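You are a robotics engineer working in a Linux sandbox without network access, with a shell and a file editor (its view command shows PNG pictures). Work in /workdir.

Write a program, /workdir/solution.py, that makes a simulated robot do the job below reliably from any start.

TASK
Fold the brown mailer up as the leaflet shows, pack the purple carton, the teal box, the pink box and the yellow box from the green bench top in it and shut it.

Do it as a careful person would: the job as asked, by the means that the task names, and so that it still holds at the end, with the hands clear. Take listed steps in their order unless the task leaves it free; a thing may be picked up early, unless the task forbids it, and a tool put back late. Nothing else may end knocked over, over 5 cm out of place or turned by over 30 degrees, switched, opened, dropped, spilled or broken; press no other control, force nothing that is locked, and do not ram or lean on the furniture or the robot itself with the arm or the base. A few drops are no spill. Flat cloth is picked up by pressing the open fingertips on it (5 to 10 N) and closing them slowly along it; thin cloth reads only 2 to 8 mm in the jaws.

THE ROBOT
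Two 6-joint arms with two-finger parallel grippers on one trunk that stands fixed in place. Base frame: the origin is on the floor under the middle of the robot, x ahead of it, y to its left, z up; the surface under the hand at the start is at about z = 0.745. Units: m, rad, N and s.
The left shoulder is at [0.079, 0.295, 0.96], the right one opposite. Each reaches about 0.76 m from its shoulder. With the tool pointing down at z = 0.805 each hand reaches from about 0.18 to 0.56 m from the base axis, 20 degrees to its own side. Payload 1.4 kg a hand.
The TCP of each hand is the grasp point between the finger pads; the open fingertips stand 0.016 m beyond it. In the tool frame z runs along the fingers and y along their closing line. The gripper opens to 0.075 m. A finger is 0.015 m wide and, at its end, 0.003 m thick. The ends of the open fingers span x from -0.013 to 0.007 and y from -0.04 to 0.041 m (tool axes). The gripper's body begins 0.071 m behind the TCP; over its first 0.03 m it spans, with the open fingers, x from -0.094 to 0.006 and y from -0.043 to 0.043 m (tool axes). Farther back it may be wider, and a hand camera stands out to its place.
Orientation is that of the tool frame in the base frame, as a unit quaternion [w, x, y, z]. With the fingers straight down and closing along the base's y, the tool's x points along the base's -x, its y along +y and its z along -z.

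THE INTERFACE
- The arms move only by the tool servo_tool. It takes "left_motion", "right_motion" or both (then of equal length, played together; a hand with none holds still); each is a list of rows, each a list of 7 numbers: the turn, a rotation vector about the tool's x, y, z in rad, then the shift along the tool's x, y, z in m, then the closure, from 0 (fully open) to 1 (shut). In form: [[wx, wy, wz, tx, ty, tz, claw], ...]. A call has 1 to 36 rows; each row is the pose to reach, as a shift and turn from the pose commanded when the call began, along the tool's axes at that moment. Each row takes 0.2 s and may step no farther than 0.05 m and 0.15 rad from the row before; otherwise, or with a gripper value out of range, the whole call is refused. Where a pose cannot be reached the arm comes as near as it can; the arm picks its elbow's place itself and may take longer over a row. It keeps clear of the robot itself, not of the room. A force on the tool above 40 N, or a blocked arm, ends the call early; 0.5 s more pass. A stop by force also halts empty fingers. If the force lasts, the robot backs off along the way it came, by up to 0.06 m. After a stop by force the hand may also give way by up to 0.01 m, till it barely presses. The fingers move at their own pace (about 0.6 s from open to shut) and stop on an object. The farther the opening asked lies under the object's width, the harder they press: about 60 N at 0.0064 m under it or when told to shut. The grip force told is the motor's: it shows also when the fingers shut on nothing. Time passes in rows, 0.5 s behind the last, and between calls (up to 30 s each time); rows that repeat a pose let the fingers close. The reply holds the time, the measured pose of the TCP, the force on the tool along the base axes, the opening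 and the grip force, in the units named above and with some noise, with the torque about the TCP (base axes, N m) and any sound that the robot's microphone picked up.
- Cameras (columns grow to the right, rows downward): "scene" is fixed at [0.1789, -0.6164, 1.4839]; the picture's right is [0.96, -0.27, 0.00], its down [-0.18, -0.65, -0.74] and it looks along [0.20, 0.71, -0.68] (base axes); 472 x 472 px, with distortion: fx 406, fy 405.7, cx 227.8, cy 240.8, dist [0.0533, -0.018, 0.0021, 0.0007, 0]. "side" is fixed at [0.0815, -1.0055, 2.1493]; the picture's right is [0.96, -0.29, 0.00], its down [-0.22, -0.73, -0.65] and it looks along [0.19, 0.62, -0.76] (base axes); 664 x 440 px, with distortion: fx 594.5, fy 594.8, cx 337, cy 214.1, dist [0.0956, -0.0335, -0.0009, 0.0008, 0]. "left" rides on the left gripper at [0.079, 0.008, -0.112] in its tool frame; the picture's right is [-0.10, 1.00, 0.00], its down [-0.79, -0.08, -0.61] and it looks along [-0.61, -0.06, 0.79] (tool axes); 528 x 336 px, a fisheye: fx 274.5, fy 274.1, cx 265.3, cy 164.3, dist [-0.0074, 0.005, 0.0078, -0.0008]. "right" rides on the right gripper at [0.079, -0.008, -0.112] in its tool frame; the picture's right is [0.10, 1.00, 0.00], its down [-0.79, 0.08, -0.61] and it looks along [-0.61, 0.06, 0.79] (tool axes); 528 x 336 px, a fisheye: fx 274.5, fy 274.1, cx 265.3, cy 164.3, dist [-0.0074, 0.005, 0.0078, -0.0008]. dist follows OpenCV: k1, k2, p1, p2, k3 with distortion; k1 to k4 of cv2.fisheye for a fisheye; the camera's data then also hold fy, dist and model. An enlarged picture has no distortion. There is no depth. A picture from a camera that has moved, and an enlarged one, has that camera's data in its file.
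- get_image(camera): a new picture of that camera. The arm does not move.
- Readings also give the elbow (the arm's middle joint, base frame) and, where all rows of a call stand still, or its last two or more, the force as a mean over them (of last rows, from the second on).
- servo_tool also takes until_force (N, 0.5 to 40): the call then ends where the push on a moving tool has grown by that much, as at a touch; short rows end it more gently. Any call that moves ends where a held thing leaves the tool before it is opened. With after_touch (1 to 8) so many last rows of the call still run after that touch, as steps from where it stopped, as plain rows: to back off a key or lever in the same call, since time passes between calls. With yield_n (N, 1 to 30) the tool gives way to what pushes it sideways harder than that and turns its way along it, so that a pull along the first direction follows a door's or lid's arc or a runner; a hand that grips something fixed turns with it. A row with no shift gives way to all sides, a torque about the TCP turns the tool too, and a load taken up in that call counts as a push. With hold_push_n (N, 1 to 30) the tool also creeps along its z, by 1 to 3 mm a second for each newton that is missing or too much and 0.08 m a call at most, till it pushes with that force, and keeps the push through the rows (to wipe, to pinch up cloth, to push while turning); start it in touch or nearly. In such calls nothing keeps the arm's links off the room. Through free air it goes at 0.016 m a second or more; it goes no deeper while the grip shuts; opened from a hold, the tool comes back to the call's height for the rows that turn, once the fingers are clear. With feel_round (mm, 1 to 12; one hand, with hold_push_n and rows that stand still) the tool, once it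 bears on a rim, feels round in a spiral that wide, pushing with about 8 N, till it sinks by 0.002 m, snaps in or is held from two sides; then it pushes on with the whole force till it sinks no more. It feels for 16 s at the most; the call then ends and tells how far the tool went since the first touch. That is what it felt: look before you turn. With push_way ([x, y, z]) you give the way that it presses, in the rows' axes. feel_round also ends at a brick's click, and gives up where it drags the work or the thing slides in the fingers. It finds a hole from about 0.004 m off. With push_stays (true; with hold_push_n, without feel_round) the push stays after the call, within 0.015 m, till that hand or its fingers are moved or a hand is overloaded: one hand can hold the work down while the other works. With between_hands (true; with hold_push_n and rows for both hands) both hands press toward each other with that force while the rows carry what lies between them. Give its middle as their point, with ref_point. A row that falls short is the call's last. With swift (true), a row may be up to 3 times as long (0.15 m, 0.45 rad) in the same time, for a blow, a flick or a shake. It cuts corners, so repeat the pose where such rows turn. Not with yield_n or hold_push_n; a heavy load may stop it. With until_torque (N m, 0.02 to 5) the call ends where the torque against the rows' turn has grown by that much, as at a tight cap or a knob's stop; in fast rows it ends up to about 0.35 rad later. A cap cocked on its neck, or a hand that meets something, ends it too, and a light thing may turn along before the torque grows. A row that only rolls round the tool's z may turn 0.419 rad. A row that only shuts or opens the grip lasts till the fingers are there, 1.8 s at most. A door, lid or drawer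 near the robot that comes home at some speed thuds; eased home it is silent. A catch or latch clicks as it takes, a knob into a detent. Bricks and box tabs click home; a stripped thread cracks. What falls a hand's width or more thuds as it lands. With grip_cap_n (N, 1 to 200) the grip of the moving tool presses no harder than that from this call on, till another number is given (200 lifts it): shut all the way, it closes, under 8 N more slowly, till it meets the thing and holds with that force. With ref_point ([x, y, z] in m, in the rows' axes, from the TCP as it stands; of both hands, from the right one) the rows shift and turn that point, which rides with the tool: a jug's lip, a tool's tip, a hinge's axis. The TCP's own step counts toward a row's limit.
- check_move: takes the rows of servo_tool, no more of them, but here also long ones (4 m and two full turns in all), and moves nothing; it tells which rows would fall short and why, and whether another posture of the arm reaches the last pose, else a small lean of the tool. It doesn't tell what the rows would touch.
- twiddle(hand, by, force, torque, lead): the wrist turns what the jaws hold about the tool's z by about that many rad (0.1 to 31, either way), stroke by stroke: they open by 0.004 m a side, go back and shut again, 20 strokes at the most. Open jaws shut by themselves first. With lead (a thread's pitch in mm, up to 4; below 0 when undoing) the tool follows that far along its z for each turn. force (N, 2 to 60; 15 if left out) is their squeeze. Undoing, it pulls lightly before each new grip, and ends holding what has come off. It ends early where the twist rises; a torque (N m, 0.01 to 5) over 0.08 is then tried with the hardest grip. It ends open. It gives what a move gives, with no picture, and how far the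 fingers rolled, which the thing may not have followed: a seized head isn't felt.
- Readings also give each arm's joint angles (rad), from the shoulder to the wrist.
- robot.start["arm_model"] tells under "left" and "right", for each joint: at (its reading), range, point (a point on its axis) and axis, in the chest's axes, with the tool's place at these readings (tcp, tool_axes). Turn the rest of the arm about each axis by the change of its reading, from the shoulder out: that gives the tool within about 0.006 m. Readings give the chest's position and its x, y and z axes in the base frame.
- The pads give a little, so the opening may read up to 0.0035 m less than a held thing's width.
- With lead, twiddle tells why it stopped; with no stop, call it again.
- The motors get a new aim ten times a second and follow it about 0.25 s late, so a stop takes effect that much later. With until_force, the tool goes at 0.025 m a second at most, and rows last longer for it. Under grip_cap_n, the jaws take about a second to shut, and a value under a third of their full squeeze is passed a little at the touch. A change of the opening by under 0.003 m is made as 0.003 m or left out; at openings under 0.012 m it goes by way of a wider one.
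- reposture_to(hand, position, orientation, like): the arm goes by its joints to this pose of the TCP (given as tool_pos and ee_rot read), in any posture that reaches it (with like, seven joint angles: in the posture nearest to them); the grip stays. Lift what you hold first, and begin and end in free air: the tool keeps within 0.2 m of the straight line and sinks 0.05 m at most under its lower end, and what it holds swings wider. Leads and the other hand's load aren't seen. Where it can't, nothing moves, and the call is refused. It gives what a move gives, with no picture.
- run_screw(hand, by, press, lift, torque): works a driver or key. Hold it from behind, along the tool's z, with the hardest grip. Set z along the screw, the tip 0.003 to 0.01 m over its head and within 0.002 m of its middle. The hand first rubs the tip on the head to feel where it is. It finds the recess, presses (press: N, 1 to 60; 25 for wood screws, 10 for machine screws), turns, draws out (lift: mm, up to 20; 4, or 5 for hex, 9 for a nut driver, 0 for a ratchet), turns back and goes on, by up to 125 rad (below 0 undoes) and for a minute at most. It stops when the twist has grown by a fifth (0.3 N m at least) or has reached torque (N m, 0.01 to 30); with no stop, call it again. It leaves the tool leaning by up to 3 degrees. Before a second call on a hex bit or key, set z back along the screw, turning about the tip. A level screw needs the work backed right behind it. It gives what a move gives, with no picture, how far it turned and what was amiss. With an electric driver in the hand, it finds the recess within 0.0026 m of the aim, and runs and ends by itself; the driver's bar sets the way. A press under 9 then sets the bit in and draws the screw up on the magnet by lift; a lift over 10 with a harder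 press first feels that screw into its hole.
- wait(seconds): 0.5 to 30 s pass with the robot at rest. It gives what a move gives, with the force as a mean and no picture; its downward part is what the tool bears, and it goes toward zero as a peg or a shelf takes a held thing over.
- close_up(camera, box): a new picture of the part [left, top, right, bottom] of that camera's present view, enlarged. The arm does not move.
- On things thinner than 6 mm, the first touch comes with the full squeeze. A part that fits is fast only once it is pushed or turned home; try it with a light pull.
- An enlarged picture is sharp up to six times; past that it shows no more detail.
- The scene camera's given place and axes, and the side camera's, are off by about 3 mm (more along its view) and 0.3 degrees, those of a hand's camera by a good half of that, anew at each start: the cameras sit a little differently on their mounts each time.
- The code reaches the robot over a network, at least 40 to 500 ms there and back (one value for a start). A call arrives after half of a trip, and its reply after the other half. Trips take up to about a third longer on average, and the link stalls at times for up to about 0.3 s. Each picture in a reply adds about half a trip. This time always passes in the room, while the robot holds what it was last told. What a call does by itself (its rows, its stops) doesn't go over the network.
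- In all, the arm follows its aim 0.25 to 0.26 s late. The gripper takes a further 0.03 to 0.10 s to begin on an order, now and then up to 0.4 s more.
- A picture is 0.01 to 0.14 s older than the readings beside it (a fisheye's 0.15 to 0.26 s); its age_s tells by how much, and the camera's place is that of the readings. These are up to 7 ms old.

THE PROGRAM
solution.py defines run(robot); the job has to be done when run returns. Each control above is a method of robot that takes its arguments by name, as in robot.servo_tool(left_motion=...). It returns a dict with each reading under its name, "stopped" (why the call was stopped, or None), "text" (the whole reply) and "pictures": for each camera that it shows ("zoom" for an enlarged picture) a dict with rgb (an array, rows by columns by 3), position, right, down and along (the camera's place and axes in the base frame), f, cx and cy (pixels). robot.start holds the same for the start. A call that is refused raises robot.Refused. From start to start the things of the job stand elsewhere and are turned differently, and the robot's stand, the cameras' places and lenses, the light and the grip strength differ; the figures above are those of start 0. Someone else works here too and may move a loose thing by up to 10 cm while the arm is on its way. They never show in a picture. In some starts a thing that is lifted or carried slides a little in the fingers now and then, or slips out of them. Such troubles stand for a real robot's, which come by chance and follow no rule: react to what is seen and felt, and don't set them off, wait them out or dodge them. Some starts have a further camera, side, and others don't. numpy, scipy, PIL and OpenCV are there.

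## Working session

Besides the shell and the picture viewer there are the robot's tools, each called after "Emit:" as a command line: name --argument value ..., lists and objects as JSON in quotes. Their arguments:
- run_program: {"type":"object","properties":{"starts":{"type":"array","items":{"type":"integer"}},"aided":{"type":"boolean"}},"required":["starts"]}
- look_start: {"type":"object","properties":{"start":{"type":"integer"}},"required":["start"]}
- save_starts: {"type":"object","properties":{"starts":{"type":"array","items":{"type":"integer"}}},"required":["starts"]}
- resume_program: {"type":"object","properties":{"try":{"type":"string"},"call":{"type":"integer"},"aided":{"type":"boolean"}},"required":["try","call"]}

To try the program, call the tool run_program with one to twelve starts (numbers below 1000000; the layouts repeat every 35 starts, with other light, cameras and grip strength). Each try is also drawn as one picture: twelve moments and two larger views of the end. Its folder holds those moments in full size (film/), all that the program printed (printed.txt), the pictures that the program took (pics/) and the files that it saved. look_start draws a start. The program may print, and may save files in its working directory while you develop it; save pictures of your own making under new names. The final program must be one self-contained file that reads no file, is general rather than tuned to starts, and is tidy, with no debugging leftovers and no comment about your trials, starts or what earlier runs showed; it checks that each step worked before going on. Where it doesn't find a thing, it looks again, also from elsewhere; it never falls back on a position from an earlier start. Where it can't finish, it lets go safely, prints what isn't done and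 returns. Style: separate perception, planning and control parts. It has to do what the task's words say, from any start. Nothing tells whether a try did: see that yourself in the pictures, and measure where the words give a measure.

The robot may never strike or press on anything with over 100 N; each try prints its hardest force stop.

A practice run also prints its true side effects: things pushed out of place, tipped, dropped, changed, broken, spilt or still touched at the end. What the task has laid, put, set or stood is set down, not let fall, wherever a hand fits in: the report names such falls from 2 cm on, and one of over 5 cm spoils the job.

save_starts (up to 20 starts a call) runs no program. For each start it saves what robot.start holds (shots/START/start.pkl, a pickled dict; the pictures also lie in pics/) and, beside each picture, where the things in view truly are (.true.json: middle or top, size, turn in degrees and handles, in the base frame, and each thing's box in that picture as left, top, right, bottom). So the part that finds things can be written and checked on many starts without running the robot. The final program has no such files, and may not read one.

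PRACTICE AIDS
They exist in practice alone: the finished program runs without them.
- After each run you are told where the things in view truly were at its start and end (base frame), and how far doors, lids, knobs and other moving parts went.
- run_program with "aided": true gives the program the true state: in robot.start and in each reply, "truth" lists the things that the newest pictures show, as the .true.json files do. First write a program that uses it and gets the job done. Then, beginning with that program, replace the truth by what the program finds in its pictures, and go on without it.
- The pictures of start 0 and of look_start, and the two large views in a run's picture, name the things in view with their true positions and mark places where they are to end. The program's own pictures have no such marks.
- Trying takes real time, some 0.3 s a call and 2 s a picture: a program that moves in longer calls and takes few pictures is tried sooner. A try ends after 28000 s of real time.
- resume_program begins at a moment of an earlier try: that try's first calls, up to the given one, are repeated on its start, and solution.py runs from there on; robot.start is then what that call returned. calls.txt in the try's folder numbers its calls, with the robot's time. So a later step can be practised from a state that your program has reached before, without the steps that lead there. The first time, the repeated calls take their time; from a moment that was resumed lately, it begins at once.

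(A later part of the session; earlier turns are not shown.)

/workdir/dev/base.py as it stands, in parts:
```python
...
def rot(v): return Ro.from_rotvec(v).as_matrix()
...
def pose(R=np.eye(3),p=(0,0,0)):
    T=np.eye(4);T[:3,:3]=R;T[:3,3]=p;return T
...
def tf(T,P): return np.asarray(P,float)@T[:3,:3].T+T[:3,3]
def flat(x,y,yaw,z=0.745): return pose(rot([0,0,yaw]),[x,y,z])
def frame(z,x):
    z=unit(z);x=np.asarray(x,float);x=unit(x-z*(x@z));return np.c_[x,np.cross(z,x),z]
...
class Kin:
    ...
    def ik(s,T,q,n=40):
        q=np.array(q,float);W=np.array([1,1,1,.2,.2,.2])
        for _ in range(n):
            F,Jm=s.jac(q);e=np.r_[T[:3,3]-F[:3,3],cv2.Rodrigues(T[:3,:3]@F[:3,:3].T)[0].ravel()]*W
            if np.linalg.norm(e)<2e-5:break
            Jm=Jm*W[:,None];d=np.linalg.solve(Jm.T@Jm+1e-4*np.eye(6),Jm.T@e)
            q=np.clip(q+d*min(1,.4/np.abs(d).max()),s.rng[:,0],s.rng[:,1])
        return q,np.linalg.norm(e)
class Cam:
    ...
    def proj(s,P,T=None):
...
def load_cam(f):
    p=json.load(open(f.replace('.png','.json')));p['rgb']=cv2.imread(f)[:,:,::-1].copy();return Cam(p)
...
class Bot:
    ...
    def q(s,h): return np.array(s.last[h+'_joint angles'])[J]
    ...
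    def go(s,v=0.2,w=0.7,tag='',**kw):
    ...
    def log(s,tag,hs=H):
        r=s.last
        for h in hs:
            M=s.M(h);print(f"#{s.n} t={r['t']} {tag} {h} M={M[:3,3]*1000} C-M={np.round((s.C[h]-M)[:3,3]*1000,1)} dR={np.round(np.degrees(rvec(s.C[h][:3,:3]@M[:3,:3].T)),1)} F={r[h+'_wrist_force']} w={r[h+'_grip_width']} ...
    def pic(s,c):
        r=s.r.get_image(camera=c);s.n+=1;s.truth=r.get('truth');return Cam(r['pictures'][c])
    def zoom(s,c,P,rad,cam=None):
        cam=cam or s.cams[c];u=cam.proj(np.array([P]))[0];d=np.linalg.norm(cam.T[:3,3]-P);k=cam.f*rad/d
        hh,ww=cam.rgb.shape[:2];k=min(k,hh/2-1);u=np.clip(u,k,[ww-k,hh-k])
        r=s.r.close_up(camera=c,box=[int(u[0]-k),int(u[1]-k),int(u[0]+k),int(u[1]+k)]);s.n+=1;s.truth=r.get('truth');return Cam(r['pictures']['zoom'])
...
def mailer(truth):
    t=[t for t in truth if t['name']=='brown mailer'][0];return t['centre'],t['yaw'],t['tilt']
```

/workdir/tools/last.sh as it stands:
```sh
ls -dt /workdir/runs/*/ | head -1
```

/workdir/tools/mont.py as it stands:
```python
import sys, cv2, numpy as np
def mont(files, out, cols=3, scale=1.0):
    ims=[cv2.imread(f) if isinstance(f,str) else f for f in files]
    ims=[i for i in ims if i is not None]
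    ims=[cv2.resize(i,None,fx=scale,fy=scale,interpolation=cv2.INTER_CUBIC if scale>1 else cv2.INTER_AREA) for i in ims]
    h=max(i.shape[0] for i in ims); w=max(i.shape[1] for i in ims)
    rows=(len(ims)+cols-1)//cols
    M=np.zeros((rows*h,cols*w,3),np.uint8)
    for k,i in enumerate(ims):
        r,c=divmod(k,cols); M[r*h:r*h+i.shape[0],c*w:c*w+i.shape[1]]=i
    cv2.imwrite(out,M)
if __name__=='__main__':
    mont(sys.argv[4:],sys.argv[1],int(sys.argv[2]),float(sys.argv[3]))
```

Emit:
run_program --starts '[21]' --aided true

```text
start 21: the program ran to its end; ended at 4 s after 10 calls; force stops 0; side effects: none; picture: runs/006_start21/film.png
truly, at the start (base frame, m): brown mailer middle [0.319, -0.107, 0.746], turned -91.0 degrees; purple carton middle [0.205, -0.401, 0.759], turned -131.0 degrees; brown mailer inside top [0.323, -0.108, 0.748], turned -91.0 degrees; teal box middle [0.469, -0.407, 0.753], turned -118.0 degrees; pink box middle [0.418, 0.184, 0.753], turned -13.0 degrees; yellow box middle [0.531, 0.131, 0.753], turned 114.0 degrees; brown mailer right wall top middle [0.316, -0.277, 0.746], turned to 0.0 degrees (shut 90.0, open 0.0); brown mailer right outer wall middle [0.317, -0.24, 0.746], turned to -0.0 degrees (shut 90.0, open 0.0); brown mailer left wall top middle [0.323, 0.062, 0.746], turned to 0.0 degrees (shut 90.0, open 0.0); brown mailer left outer wall middle [0.322, 0.025, 0.746], turned to -0.0 degrees (shut 90.0, open 0.0); brown mailer right inner wall middle [0.315, -0.314, 0.746], turned to 0.0 degrees (shut 90.0, open 0.0); brown mailer left front ear middle [0.23, 0.016, 0.746], turned to -0.0 degrees (shut 90.0, open 0.0); brown mailer left inner wall middle [0.323, 0.099, 0.746], turned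 to 0.0 degrees (shut 90.0, open 0.0); brown mailer right front ear middle [0.225, -0.227, 0.746], turned to -0.0 degrees (shut 90.0, open 0.0); brown mailer right back ear middle [0.409, -0.231, 0.746], turned to 0.0 degrees (shut 90.0, open 0.0); brown mailer left back ear middle [0.413, 0.012, 0.746], turned to 0.0 degrees (shut 90.0, open 0.0)
truly, at the end (base frame, m): brown mailer middle [0.319, -0.107, 0.746], turned -91.0 degrees; purple carton middle [0.205, -0.401, 0.759], turned -131.0 degrees; brown mailer inside top [0.323, -0.108, 0.748], turned -91.0 degrees; teal box middle [0.469, -0.407, 0.753], turned -118.0 degrees; pink box middle [0.418, 0.184, 0.753], turned -13.0 degrees; yellow box middle [0.531, 0.131, 0.753], turned 114.0 degrees; brown mailer right inner wall middle [0.315, -0.314, 0.746], turned to 0.0 degrees (shut 90.0, open 0.0); brown mailer right wall top middle [0.316, -0.277, 0.746], turned to 0.0 degrees (shut 90.0, open 0.0); brown mailer right front ear middle [0.225, -0.227, 0.746], turned to -0.0 degrees (shut 90.0, open 0.0); brown mailer right outer wall middle [0.317, -0.24, 0.746], turned to -0.0 degrees (shut 90.0, open 0.0); brown mailer left inner wall middle [0.323, 0.099, 0.746], turned to 0.0 degrees (shut 90.0, open 0.0); brown mailer left wall top middle [0.323, 0.062, 0.746], turned to 0.0 degrees (shut 90.0, open 0.0); brown mailer right back ear middle [0.409, -0.231, 0.746], turned to 0.0 degrees (shut 90.0, open 0.0); brown mailer left outer wall middle [0.322, 0.025, 0.746], turned to -0.0 degrees (shut 90.0, open 0.0); brown mailer left front ear middle [0.23, 0.016, 0.746], turned to -0.0 degrees (shut 90.0, open 0.0)
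truly, parts that move: brown mailer right wall top turns from 90 (shut) to 0 (open) degrees: 0 at the start, 0 to 0 on the way, 0 at the end; brown mailer right outer wall turns from 90 (shut) to 0 (open) degrees: -0 at the start, -0 to -0 on the way, -0 at the end; brown mailer left wall top turns from 90 (shut) to 0 (open) degrees: 0 at the start, 0 to 0 on the way, 0 at the end; brown mailer left outer wall turns from 90 (shut) to 0 (open) degrees: -0 at the start, -0 to -0 on the way, -0 at the end; brown mailer right inner wall turns from 90 (shut) to 0 (open) degrees: 0 at the start, 0 to 0 on the way, 0 at the end; brown mailer left front ear turns from 90 (shut) to 0 (open) degrees: -0 at the start, -0 to -0 on the way, -0 at the end; brown mailer left inner wall turns from 90 (shut) to 0 (open) degrees: 0 at the start, 0 to 0 on the way, 0 at the end; brown mailer right front ear turns from 90 (shut) to 0 (open) degrees: -0 at the start, -0 to -0 on the way, -0 at the end
#1 t=2.9  left M=[244.1 398.6 953.7] C-M=[0. 0. 0.] dR=[0. 0. 0.] F=[2.7, 1.6, 1.8] w=0.075 q=[-0.52 -0.03  1.97  1.25  1.59  0.19] stopped in row 11 (left hand): the arm was blocked (forearm on something outside); the commanded pose is now the measured one 
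#1 t=2.9  right M=[ 206.2 -525.7  946.6] C-M=[0. 0. 0.] dR=[0. 0. 0.] F=[2.9, -5.1, 1.2] w=0.075 q=[-0.96  0.16  1.78  1.2   1.58 -0.22] stopped in row 11 (left hand): the arm was blocked (forearm on something outside); the commanded pose is now the measured one
```

```bash
cd /workdir; R=$(sh tools/last.sh); cat > tools/rect.py <<E
import sys,glob; sys.path.insert(0,'/workdir/dev')
from base import *
W=flat(0.319,-0.107,np.radians(-91))
fs=sorted(glob.glob('$R/pics/*zoom.png'))
s=3.5
xs=np.arange(-260,260,1/s);ys=np.arange(320,-140,-1/s)
X,Y=np.meshgrid(xs,ys);P=tf(W,np.c_[X.ravel(),Y.ravel(),np.full(X.size,2.7)]/1000)
out=np.zeros(X.shape+(3,),np.uint8)
for f in fs:
    c=load_cam(f);u=c.proj(P).astype(np.float32).reshape(X.shape+(2,))
    im=cv2.remap(c.rgb,u[...,0],u[...,1],cv2.INTER_CUBIC)
    m=(u.min(2)>2)&(u.max(2)<468);out[m]=im[m]
cv2.imwrite('v/rect.png',out[:,:,::-1])
E
python3 tools/rect.py
```

```text
(no output)
```

View /workdir/v/rect.png

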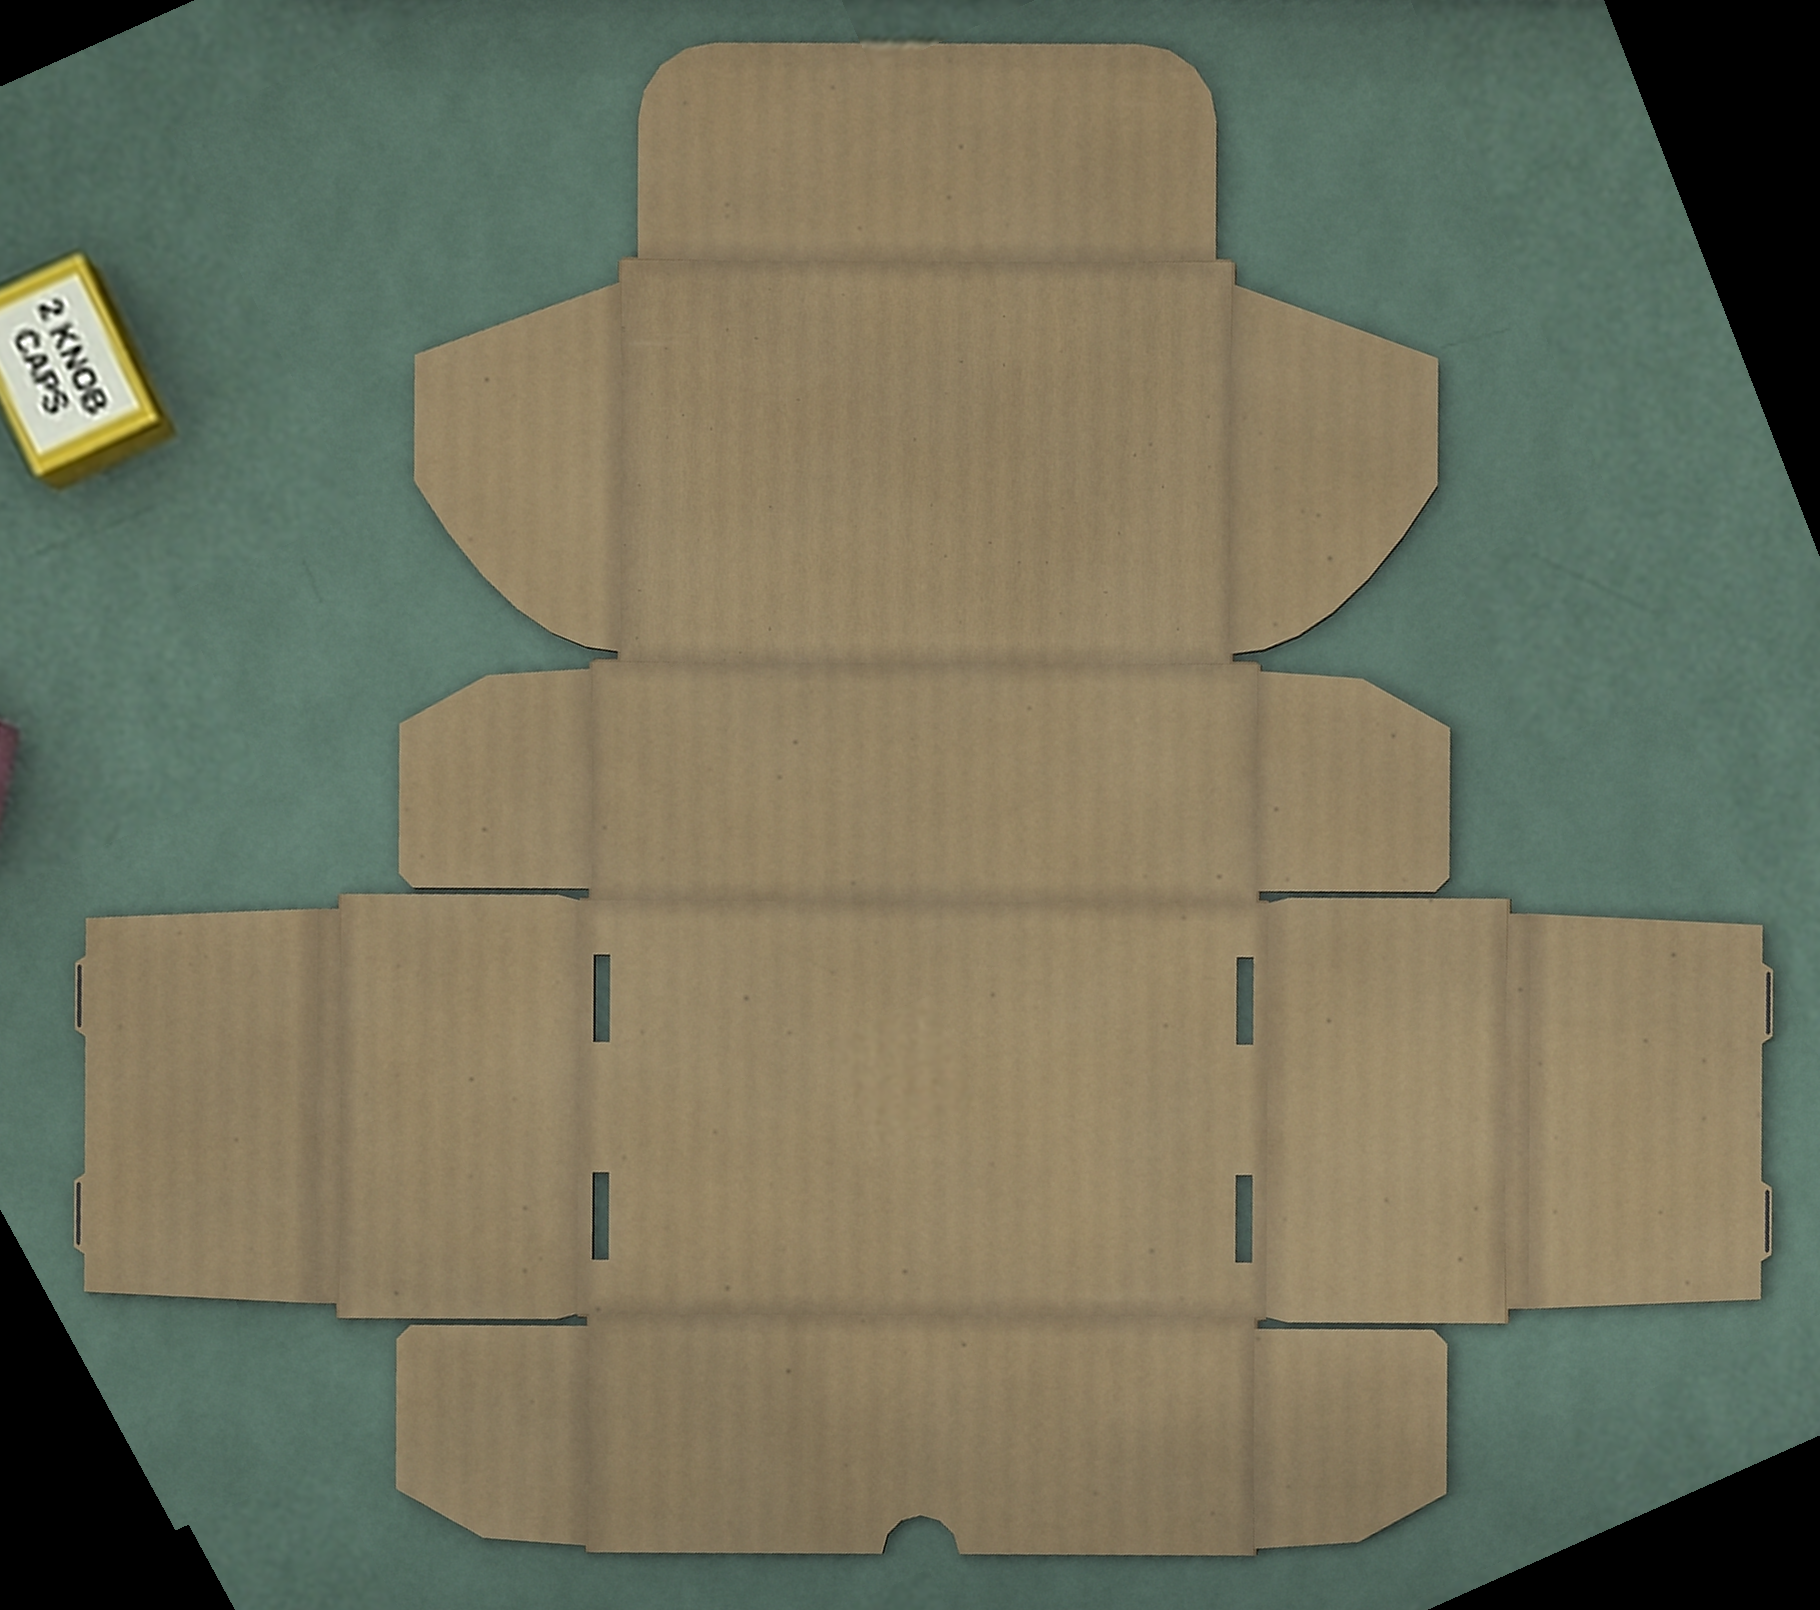

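View /workdir/runs/006_start21/film.png

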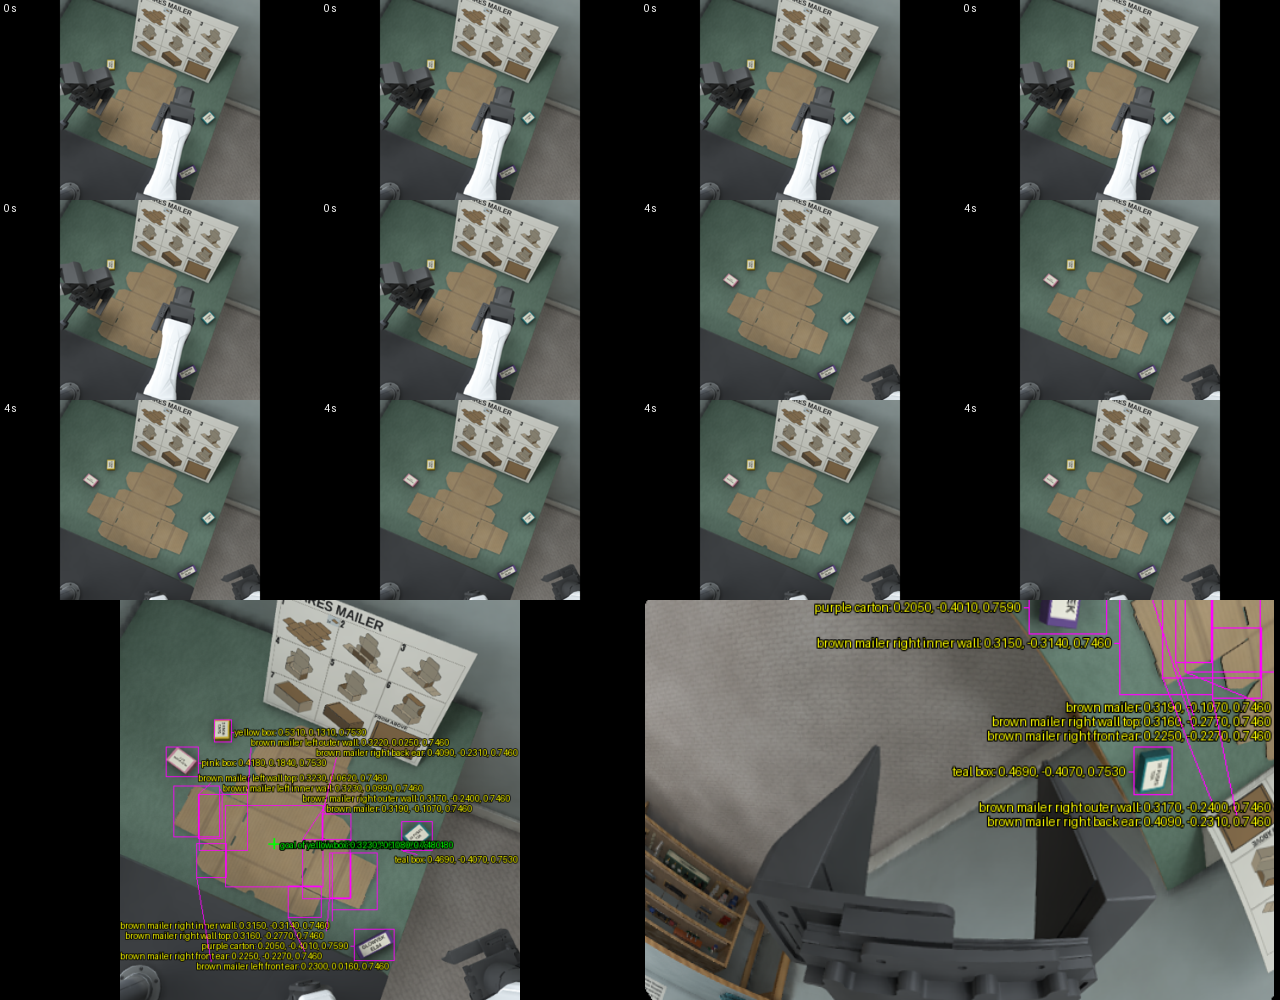

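```bash
cd /workdir; python3 tools/mont.py v/a.png 3 1 shots/{21,1,32,34,11,25}/pics/000_side.png shots/21/pics/000_left.png shots/14/pics/000_left.png shots/20/pics/000_left.png
```

```text
(no output)
```

View /workdir/v/a.png

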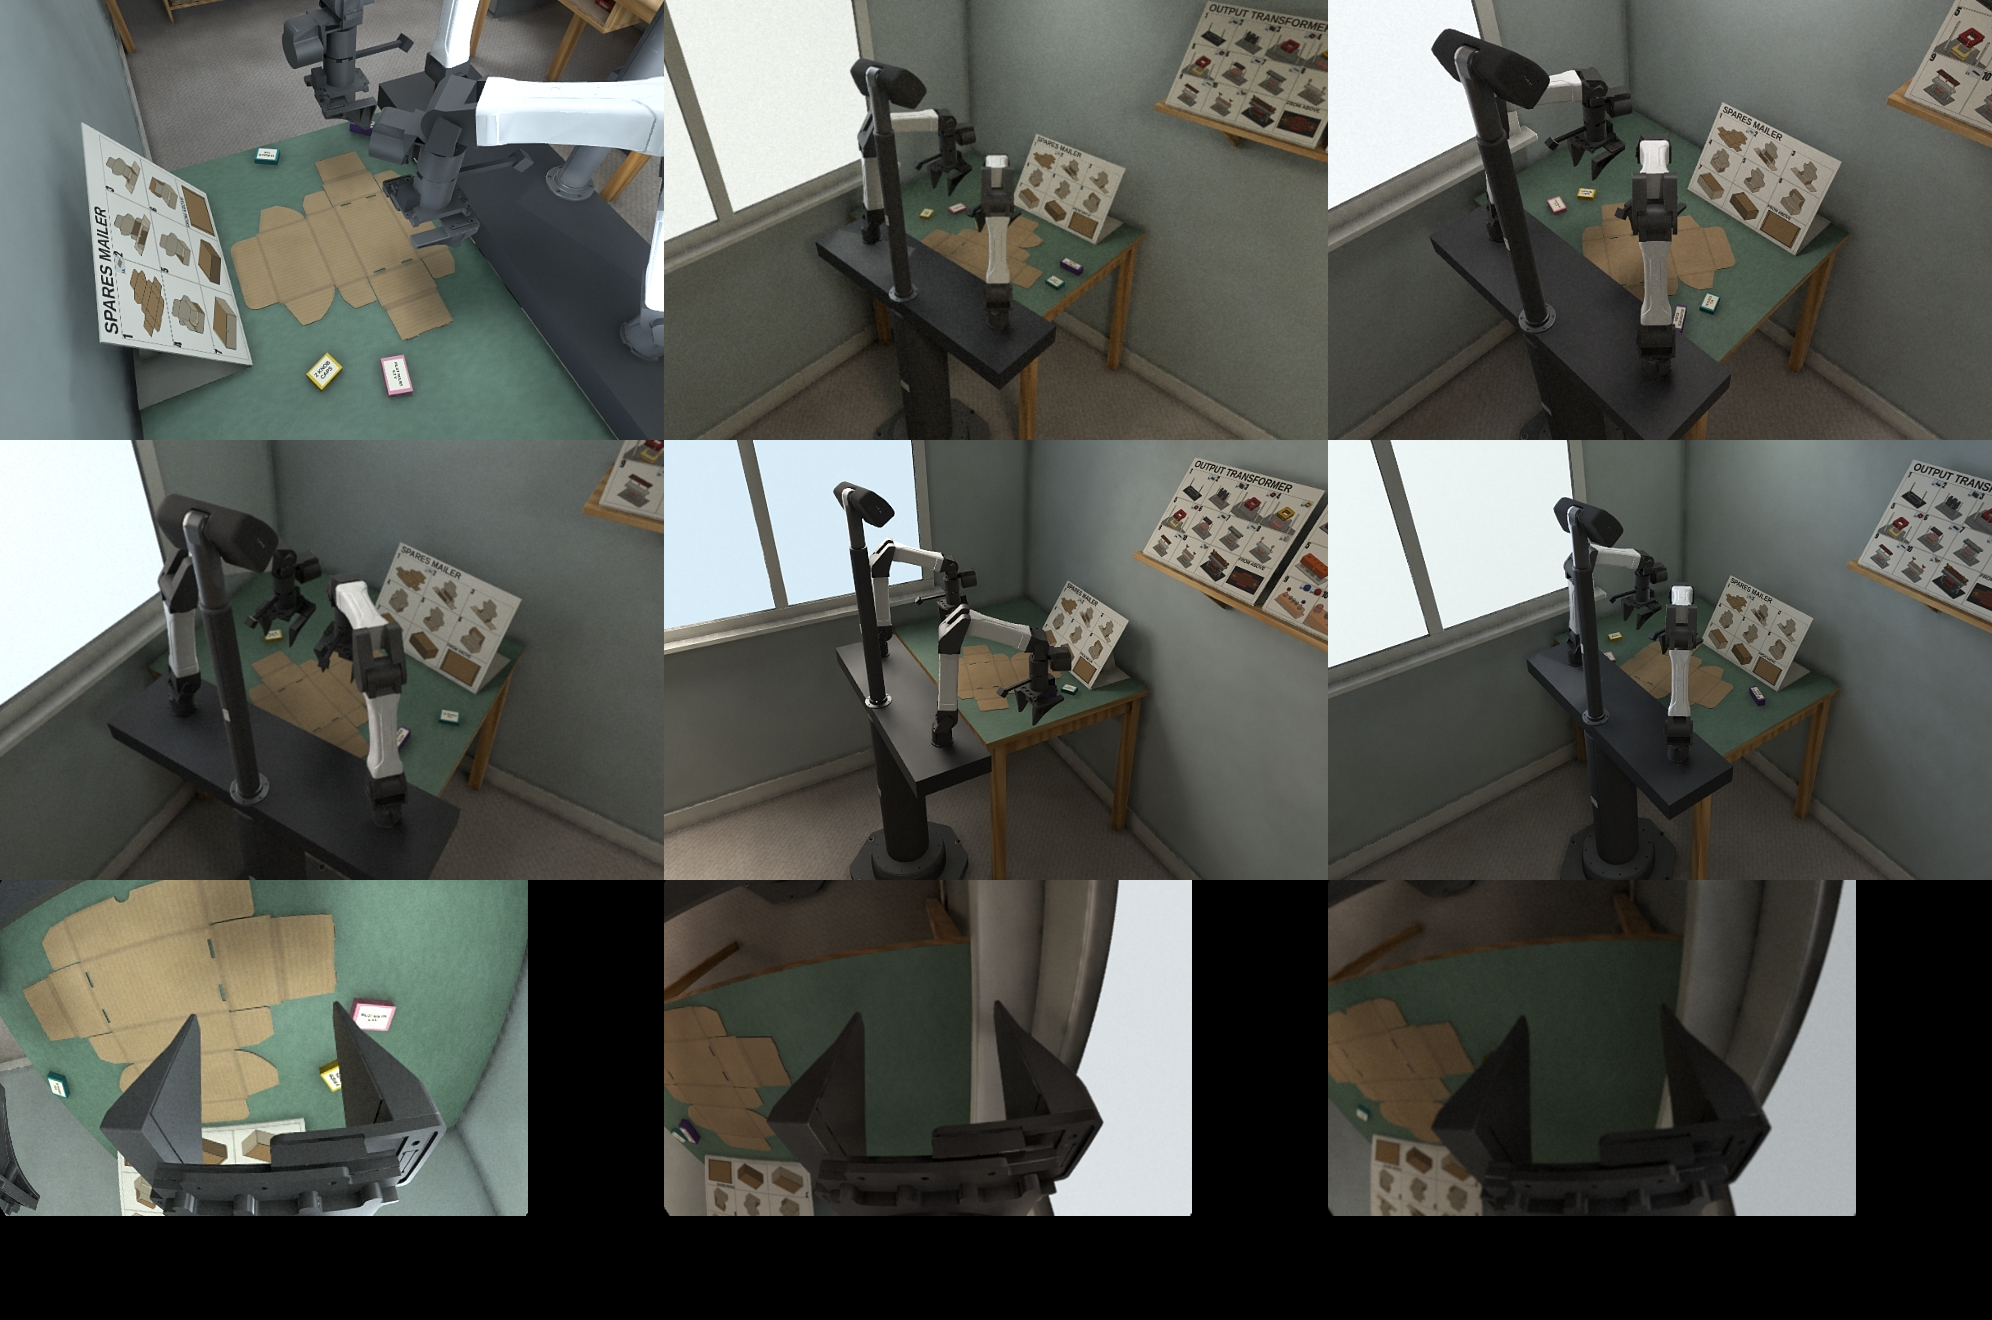

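```bash
cd /workdir; cat > solution.py <<'E'
import sys; sys.path.insert(0,'/workdir/dev')
from base import *
def run(robot):
    b=Bot(robot)
    D=frame([0,0,-1],[-1,0,0])
    c,yaw,_=mailer(robot.start['truth']); W=flat(c[0],c[1],np.radians(yaw))
    rng=np.random.default_rng(1); log=[]
    park={'left':pose(D,[0.25,0.3,0.93]),'right':pose(D,[0.25,-0.3,0.93])}
    for h,sg in (('left',1),('right',-1)):
        b.go(left=(park['left'],1),right=(park['right'],1))
        k=0
        while k<16:
            p=np.array([c[0],c[1],0])+[rng.uniform(-.08,.15),sg*rng.uniform(-0.03,.2),rng.uniform(.80,.88)]
            R=rot([rng.uniform(-.7,.3)*sg,rng.uniform(-.6,.2),0])@rot([0,0,-sg*rng.uniform(-.3,1.7)])@D
            T=pose(R,p);q,e=b.kin[h].ik(T,b.q(h))
            if e>1e-3 or (np.minimum(q-b.kin[h].rng[:,0],b.kin[h].rng[:,1]-q)<.1).any() or tf(T,[.079,0,-.112])[2]<.84 or tf(T,[.079,0,-.112])[0]<.22: continue
            k+=1
            r=b.go(**{h:[T,T]}); n=b.n; cam=b.pic(h)
            log.append(dict(h=h,C=b.C[h],r={k:v for k,v in r.items() if k!='truth'},cam=cam))
            if k%4==0:
                for j in range(3):
                    T=T.copy();T[:3,3]+=rng.normal(0,.006,3)
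                    r=b.go(**{h:[T,T]});log.append(dict(h=h,C=b.C[h],r={k:v for k,v in r.items() if k!='truth'}))
    pickle.dump((W,log),open('log.pkl','wb'))
E
cat > dev/model.py <<'E'
from base import *
HALF=0.0014
def _mir(p): return [(-x,y) for x,y in p[::-1]]
_ear=[(95,62.4),(146,62.4),(150,66.4),(150,109.3),(125.3,123.2),(95,125.6)]
RIGHT={
 'front_ear':('front',[(x,-y) for x,y in _ear[::-1]],95),
 'back_ear':('back',_ear,95),
 'outer':('base',[(98.2,-59),(104,-60.4),(166.2,-60.4),(166.2,60.4),(104,60.4),(98.2,59)],98.2),
 'top':('outer',[(166.2,-56.3),(173.2,-56.1),(173.2,56.1),(166.2,56.3)],166.2),
 'inner':('top',[(173.2,-56.1),(239.5,-53.4),(239.5,-43),(242.4,-41),(242.4,-21.5),(239.5,-19.5),(239.5,19.5),(242.4,21.5),(242.4,41),(239.5,43),(239.5,53.4),(173.2,56.1)],173.2),
 'wing':('lid',[(87.4,130),(96,131),(107,135.5),(117,142.5),(127,152),(137,164),(146.2,178.5),(146.2,215),(87.4,235.5)],87.4)}
PANELS={
 'base':(None,[(-98.2,-59),(98.2,-59),(98.2,59),(-98.2,59)],None),
 'front':('base',[(-95,-127),(-11,-127),(-9.5,-121.5),(-5.5,-117.5),(0,-116),(5.5,-117.5),(9.5,-121.5),(11,-127),(95,-127),(95,-59),(-95,-59)],((0,-59),(-1,0))),
 'back':('base',[(-95,59),(95,59),(95,127),(-95,127)],((0,59),(1,0))),
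 'lid':('back',[(-87.4,127),(87.4,127),(87.4,242),(-87.4,242)],((0,127),(1,0))),
 'tuck':('lid',[(-82.6,242),(82.6,242),(82.6,283),(81,291),(76.5,298),(70,302.3),(62,304),(-62,304),(-70,302.3),(-76.5,298),(-81,291),(-82.6,283)],((0,242),(1,0)))}
for n,(par,poly,x) in RIGHT.items():
    for s,side in((1,'R'),(-1,'L')):
        PANELS[n+side]=(par+side if par in RIGHT else par,poly if s>0 else _mir(poly),((s*x,0),(0,-s)))
def panel_frames(ang):
    F={}
    for n,(par,poly,hinge) in PANELS.items():
        if par is None: F[n]=pose(p=[0,0,HALF]);continue
        p=np.array([*hinge[0],0])/1000;R=cv2.Rodrigues(np.array([*hinge[1],0.])*np.radians(ang.get(n,0)))[0]
        F[n]=F[par]@pose(R,p-R@p)
    return F
def outline(step=5):
    out={}
    polys={n:np.array(v[1],np.float32) for n,v in PANELS.items()}
    for n,poly in polys.items():
        P=[];N=[]
        for a,b in zip(poly,np.roll(poly,-1,0)):
            L=np.linalg.norm(b-a);k=int(round(L/step));d=(b-a)/L;nr=np.array([d[1],-d[0]])
            if L<4: continue
            for i in range(k):
                p=a+(b-a)*(i+.5)/k
                if any(cv2.pointPolygonTest(o,tuple(map(float,p+nr*.7)),False)>0 for m,o in polys.items() if m!=n): continue
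                P.append([*p,0]);N.append([*nr,0])
        if P: out[n]=(np.array(P)/1000,np.array(N))
    return out
OUT=outline()
def chroma(rgb):
    f=rgb.astype(np.float32);return (f[...,0]-f[...,1])/(f[...,0]+f[...,1]+20)
def sample(img,uv):
    return cv2.remap(img,uv[...,0].astype(np.float32),uv[...,1].astype(np.float32),cv2.INTER_LINEAR,borderMode=cv2.BORDER_CONSTANT,borderValue=float('nan'))
def fit_flat(cam,W,T=None,ranges=(40,30,20,12,8,5,4,3)):
    """camera pose against the flat blank at W"""
    T=cam.T.copy() if T is None else T.copy();ch=cv2.GaussianBlur(chroma(cam.rgb),(0,0),.8)
    P=tf(W,np.vstack([v[0] for v in OUT.values()])+[0,0,HALF]);N=np.vstack([v[1] for v in OUT.values()])@W[:3,:3].T
    for r in ranges:
        Q=P+np.outer(np.where(((T[:3,3]-P)*N).sum(1)>0,-1,1),[0,0,HALF])
        u=cam.proj(Q,T);t=cam.proj(Q+np.cross([0,0,1],N)*1e-3,T)-u;n=np.c_[t[:,1],-t[:,0]];n/=np.linalg.norm(n,axis=1)[:,None]
        n*=np.sign((n*(cam.proj(Q+N*1e-3,T)-u)).sum(1))[:,None]
        s=np.arange(-r-3,r+3.1,.5);v=sample(ch,u[:,None]+n[:,None]*s[None,:,None])
        g=v[:,:-6]-v[:,6:];g=np.nan_to_num(g)
        g[(v[:,:-6]<0.02)|(v[:,6:]>-0.03)]=0
        sc=s[3:-3];j=np.argmax(g*(1-.3*np.abs(sc)/r),1);gm=g[np.arange(len(j)),j];ok=gm>.08
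        wgt=np.clip(g-gm[:,None]*.5,0,None)*(np.abs(sc[None]-sc[j][:,None])<3);d=(wgt*sc).sum(1)/(wgt.sum(1)+1e-9)
        Jm=[]
        for k in range(6):
            e=np.zeros(6);e[k]=1e-4;Jm.append(((cam.proj(Q,T@pose(rot(e[3:]),e[:3]))-u)*n).sum(1)/1e-4)
        Jm=np.array(Jm).T[ok];d=d[ok];x=np.zeros(6)
        for it in range(6):
            res=d-Jm@x;w=1/(1+(res/(r*.25 if it else r))**2)
            pr=np.diag([1/.01**2]*3+[1/.05**2]*3)*(r*r if r>8 else .1)
            x=np.linalg.solve(Jm.T@(Jm*w[:,None])+pr,Jm.T@(w*d))
        T=T@pose(rot(x[3:]),x[:3])
    return T,int(ok.sum()),float(np.median(np.abs(res)))
def draw(cam,W,ang={},T=None,scale=1,img=None,col=(0,0,255)):
    im=cv2.resize(cam.rgb[:,:,::-1],None,fx=scale,fy=scale,interpolation=cv2.INTER_CUBIC) if img is None else img
    F=panel_frames(ang)
    for n,(P,N) in OUT.items():
        for u in cam.proj(tf(W@F[n],P),T):
            if np.abs(u).max()<5000: cv2.circle(im,tuple(int(v) for v in (u+.5)*scale),1,col,-1)
    return im
E
```

```text
(no output)
```

Emit:
run_program --starts '[13]' --aided true

```text
start 13: the program ran to its end; ended at 127 s after 90 calls; force stops 0; side effects: none; picture: runs/007_start13/film.png
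truly, at the start (base frame, m): brown mailer middle [0.358, 0.012, 0.746], turned -88.0 degrees; purple carton middle [0.248, -0.214, 0.759], turned -167.0 degrees; brown mailer inside top [0.362, 0.012, 0.748], turned -88.0 degrees; teal box middle [0.576, -0.26, 0.753], turned 118.0 degrees; pink box middle [0.549, 0.268, 0.753], turned 174.0 degrees; yellow box middle [0.283, 0.4, 0.753], turned -53.0 degrees; brown mailer right front ear middle [0.27, -0.112, 0.746], turned to -0.0 degrees (shut 90.0, open 0.0); brown mailer right outer wall middle [0.362, -0.121, 0.746], turned to -0.0 degrees (shut 90.0, open 0.0); brown mailer right wall top middle [0.363, -0.158, 0.746], turned to 0.0 degrees (shut 90.0, open 0.0); brown mailer front wall middle [0.266, 0.009, 0.746], turned to 0.0 degrees (shut 90.0, open 0.0); brown mailer right inner wall middle [0.364, -0.195, 0.746], turned to 0.0 degrees (shut 90.0, open 0.0); brown mailer right back ear middle [0.453, -0.107, 0.746], turned to 0.0 degrees (shut 90.0, open 0.0); brown mailer back wall middle [0.451, 0.014, 0.746], turned to -0.0 degrees (shut 90.0, open 0.0); brown mailer left front ear middle [0.263, 0.131, 0.746], turned to -0.0 degrees (shut 90.0, open 0.0); brown mailer left outer wall middle [0.355, 0.144, 0.746], turned to -0.0 degrees (shut 90.0, open 0.0); brown mailer left wall top middle [0.354, 0.182, 0.746], turned to 0.0 degrees (shut 90.0, open 0.0)
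truly, at the end (base frame, m): brown mailer middle [0.358, 0.012, 0.746], turned -88.0 degrees; purple carton middle [0.248, -0.214, 0.759], turned -167.0 degrees; brown mailer inside top [0.362, 0.012, 0.748], turned -88.0 degrees; teal box middle [0.576, -0.26, 0.753], turned 118.0 degrees; pink box middle [0.549, 0.268, 0.753], turned 174.0 degrees; yellow box middle [0.283, 0.4, 0.753], turned -53.0 degrees; brown mailer back wall middle [0.451, 0.014, 0.746], turned to -0.0 degrees (shut 90.0, open 0.0); brown mailer left back ear middle [0.447, 0.135, 0.746], turned to 0.0 degrees (shut 90.0, open 0.0); brown mailer left outer wall middle [0.355, 0.144, 0.746], turned to -0.0 degrees (shut 90.0, open 0.0); brown mailer lid middle [0.543, 0.017, 0.746], turned to -0.0 degrees (shut 90.0, open 0.0); brown mailer front wall middle [0.266, 0.009, 0.746], turned to 0.0 degrees (shut 90.0, open 0.0); brown mailer right back ear middle [0.453, -0.107, 0.746], turned to 0.0 degrees (shut 90.0, open 0.0); brown mailer left wall top middle [0.354, 0.182, 0.746], turned to 0.0 degrees (shut 90.0, open 0.0); brown mailer left lid wing middle [0.54, 0.129, 0.746], turned to 0.0 degrees (shut 90.0, open 0.0); brown mailer right outer wall middle [0.362, -0.121, 0.746], turned to -0.0 degrees (shut 90.0, open 0.0); brown mailer left front ear middle [0.263, 0.131, 0.746], turned to -0.0 degrees (shut 90.0, open 0.0)
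truly, parts that move: brown mailer right front ear turns from 90 (shut) to 0 (open) degrees: -0 at the start, -0 to -0 on the way, -0 at the end; brown mailer right outer wall turns from 90 (shut) to 0 (open) degrees: -0 at the start, -0 to -0 on the way, -0 at the end; brown mailer right wall top turns from 90 (shut) to 0 (open) degrees: 0 at the start, 0 to 0 on the way, 0 at the end; brown mailer front wall turns from 90 (shut) to 0 (open) degrees: 0 at the start, 0 to 0 on the way, 0 at the end; brown mailer right inner wall turns from 90 (shut) to 0 (open) degrees: 0 at the start, 0 to 0 on the way, 0 at the end; brown mailer right back ear turns from 90 (shut) to 0 (open) degrees: 0 at the start, 0 to 0 on the way, 0 at the end; brown mailer back wall turns from 90 (shut) to 0 (open) degrees: -0 at the start, -0 to -0 on the way, -0 at the end; brown mailer left front ear turns from 90 (shut) to 0 (open) degrees: -0 at the start, -0 to -0 on the way, -0 at the end
  0.34  1.88  0.7   1.22 -0.16]  
#66 t=93.4  right M=[282.6 -35.1 865.5] C-M=[-5.4  7.8  5.1] dR=[ 2.  -0.2 -0. ] F=[5.1, 3.4, -0.1] w=0.0 q=[ 0.72  0.34  1.92  0.68  1.22 -0.15]  
#67 t=94.7  right M=[283.8 -34.3 868.8] C-M=[-5.6  4.3  9.2] dR=[ 1.6  0.2 -0. ] F=[4.1, 2.8, -1.8] w=0.0 q=[ 0.72  0.33  1.92  0.68  1.22 -0.15]  
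#68 t=95.9  right M=[291.1 -43.8 872.6] C-M=[-7.1 -2.5  5.6] dR=[0.9 0.8 1. ] F=[5.1, 4.8, -1.1] w=0.0 q=[ 0.69  0.3   1.93  0.68  1.21 -0.17]  
#69 t=98.1  right M=[328.  -86.2 831.1] C-M=[ 1.2 -1.1 -0.1] dR=[-1.7 -0.6  1.5] F=[-3.5, -5.4, 0.0] w=0.0 q=[ 0.8   0.51  1.8   0.8   1.69 -0.59]  
#71 t=102.0  right M=[436.5 -96.  826.8] C-M=[ 9.9 -0.4 -3.8] dR=[-0.  -1.7 -1.7] F=[-7.4, -2.8, 0.6] w=0.0 q=[0.53 0.59 1.68 0.59 1.82 0.62]  
#73 t=104.2  right M=[505.3 -83.4 868.3] C-M=[-5.8  1.2 -6.4] dR=[0.7 2.1 0.8] F=[-10.3, -3.4, -1.5] w=0.0 q=[0.37 0.92 0.93 1.09 1.48 0.62]  
#75 t=106.8  right M=[ 316.9 -115.1  838.1] C-M=[4.1 1.9 7.5] dR=[ 2.5 -2.6  0.5] F=[6.0, 2.2, -1.0] w=0.0 q=[0.31 0.49 1.94 0.75 1.03 0.32]  
#77 t=108.5  right M=[ 318.9 -115.3  840.5] C-M=[2.4 0.4 9.7] dR=[ 2.  -1.8  0.3] F=[4.8, 1.5, -3.5] w=0.0 q=[0.31 0.48 1.94 0.74 1.03 0.31]  
#78 t=109.7  right M=[ 316.  -116.3  839.2] C-M=[3.4 0.5 7. ] dR=[ 2.1 -2.2  0.3] F=[6.1, 1.7, -2.3] w=0.0 q=[0.31 0.48 1.95 0.74 1.03 0.31]  
#79 t=110.9  right M=[ 315.9 -123.6  842.1] C-M=[0.3 0.3 7.2] dR=[ 1.8 -1.4  0.6] F=[6.1, 1.6, -1.5] w=0.0 q=[0.29 0.46 1.96 0.74 1.03 0.29]  
#80 t=114.2  right M=[ 378.  -178.6  870.3] C-M=[3.7 0.4 6. ] dR=[-0.3 -2.5  1.7] F=[6.9, 3.1, 0.8] w=0.0 q=[ 0.5   0.46  1.72  1.    1.66 -0.86]  
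#82 t=117.2  right M=[487.6  28.1 812.1] C-M=[ 6.3  8.7 -2.7] dR=[ 1.1 -1.3 -1.1] F=[-6.1, -6.3, 1.1] w=0.0 q=[ 0.69  0.81  1.44  0.3   1.63 -0.25]  
#84 t=119.6  right M=[342.9 -16.5 811.8] C-M=[-5.  -2.3 11.3] dR=[1.1 0.4 1.3] F=[4.8, 3.9, -2.7] w=0.0 q=[ 0.63  0.5   1.96  0.29  1.13 -0.26]  
#86 t=122.4  right M=[417.9  36.6 841. ] C-M=[-0.4 -2.4 -6.6] dR=[-1.8  0.6 -1.1] F=[-5.6, -7.4, 0.2] w=0.0 q=[0.84 0.76 1.36 0.65 1.89 0.29]  
#88 t=124.0  right M=[418.8  33.  840.9] C-M=[ 0.2 -3.3 -2.5] dR=[-1.3  0.5 -0.5] F=[-3.9, -5.0, -0.8] w=0.0 q=[0.83 0.76 1.36 0.66 1.89 0.3 ]  
#89 t=125.3  right M=[416.8  29.6 837.7] C-M=[-0.6 -5.1  1.2] dR=[-0.9  0.1 -0.5] F=[2.8, 4.8, 1.2] w=0.0 q=[0.83 0.76 1.37 0.66 1.89 0.3 ]  
#90 t=126.5  right M=[416.5  28.6 837.2] C-M=[ 2.3 -5.5 -3.5] dR=[-0.8 -0.  -0.4] F=[1.7, 3.6, 1.0] w=0.0 q=[0.83 0.76 1.37 0.66 1.89 0.3 ]
```

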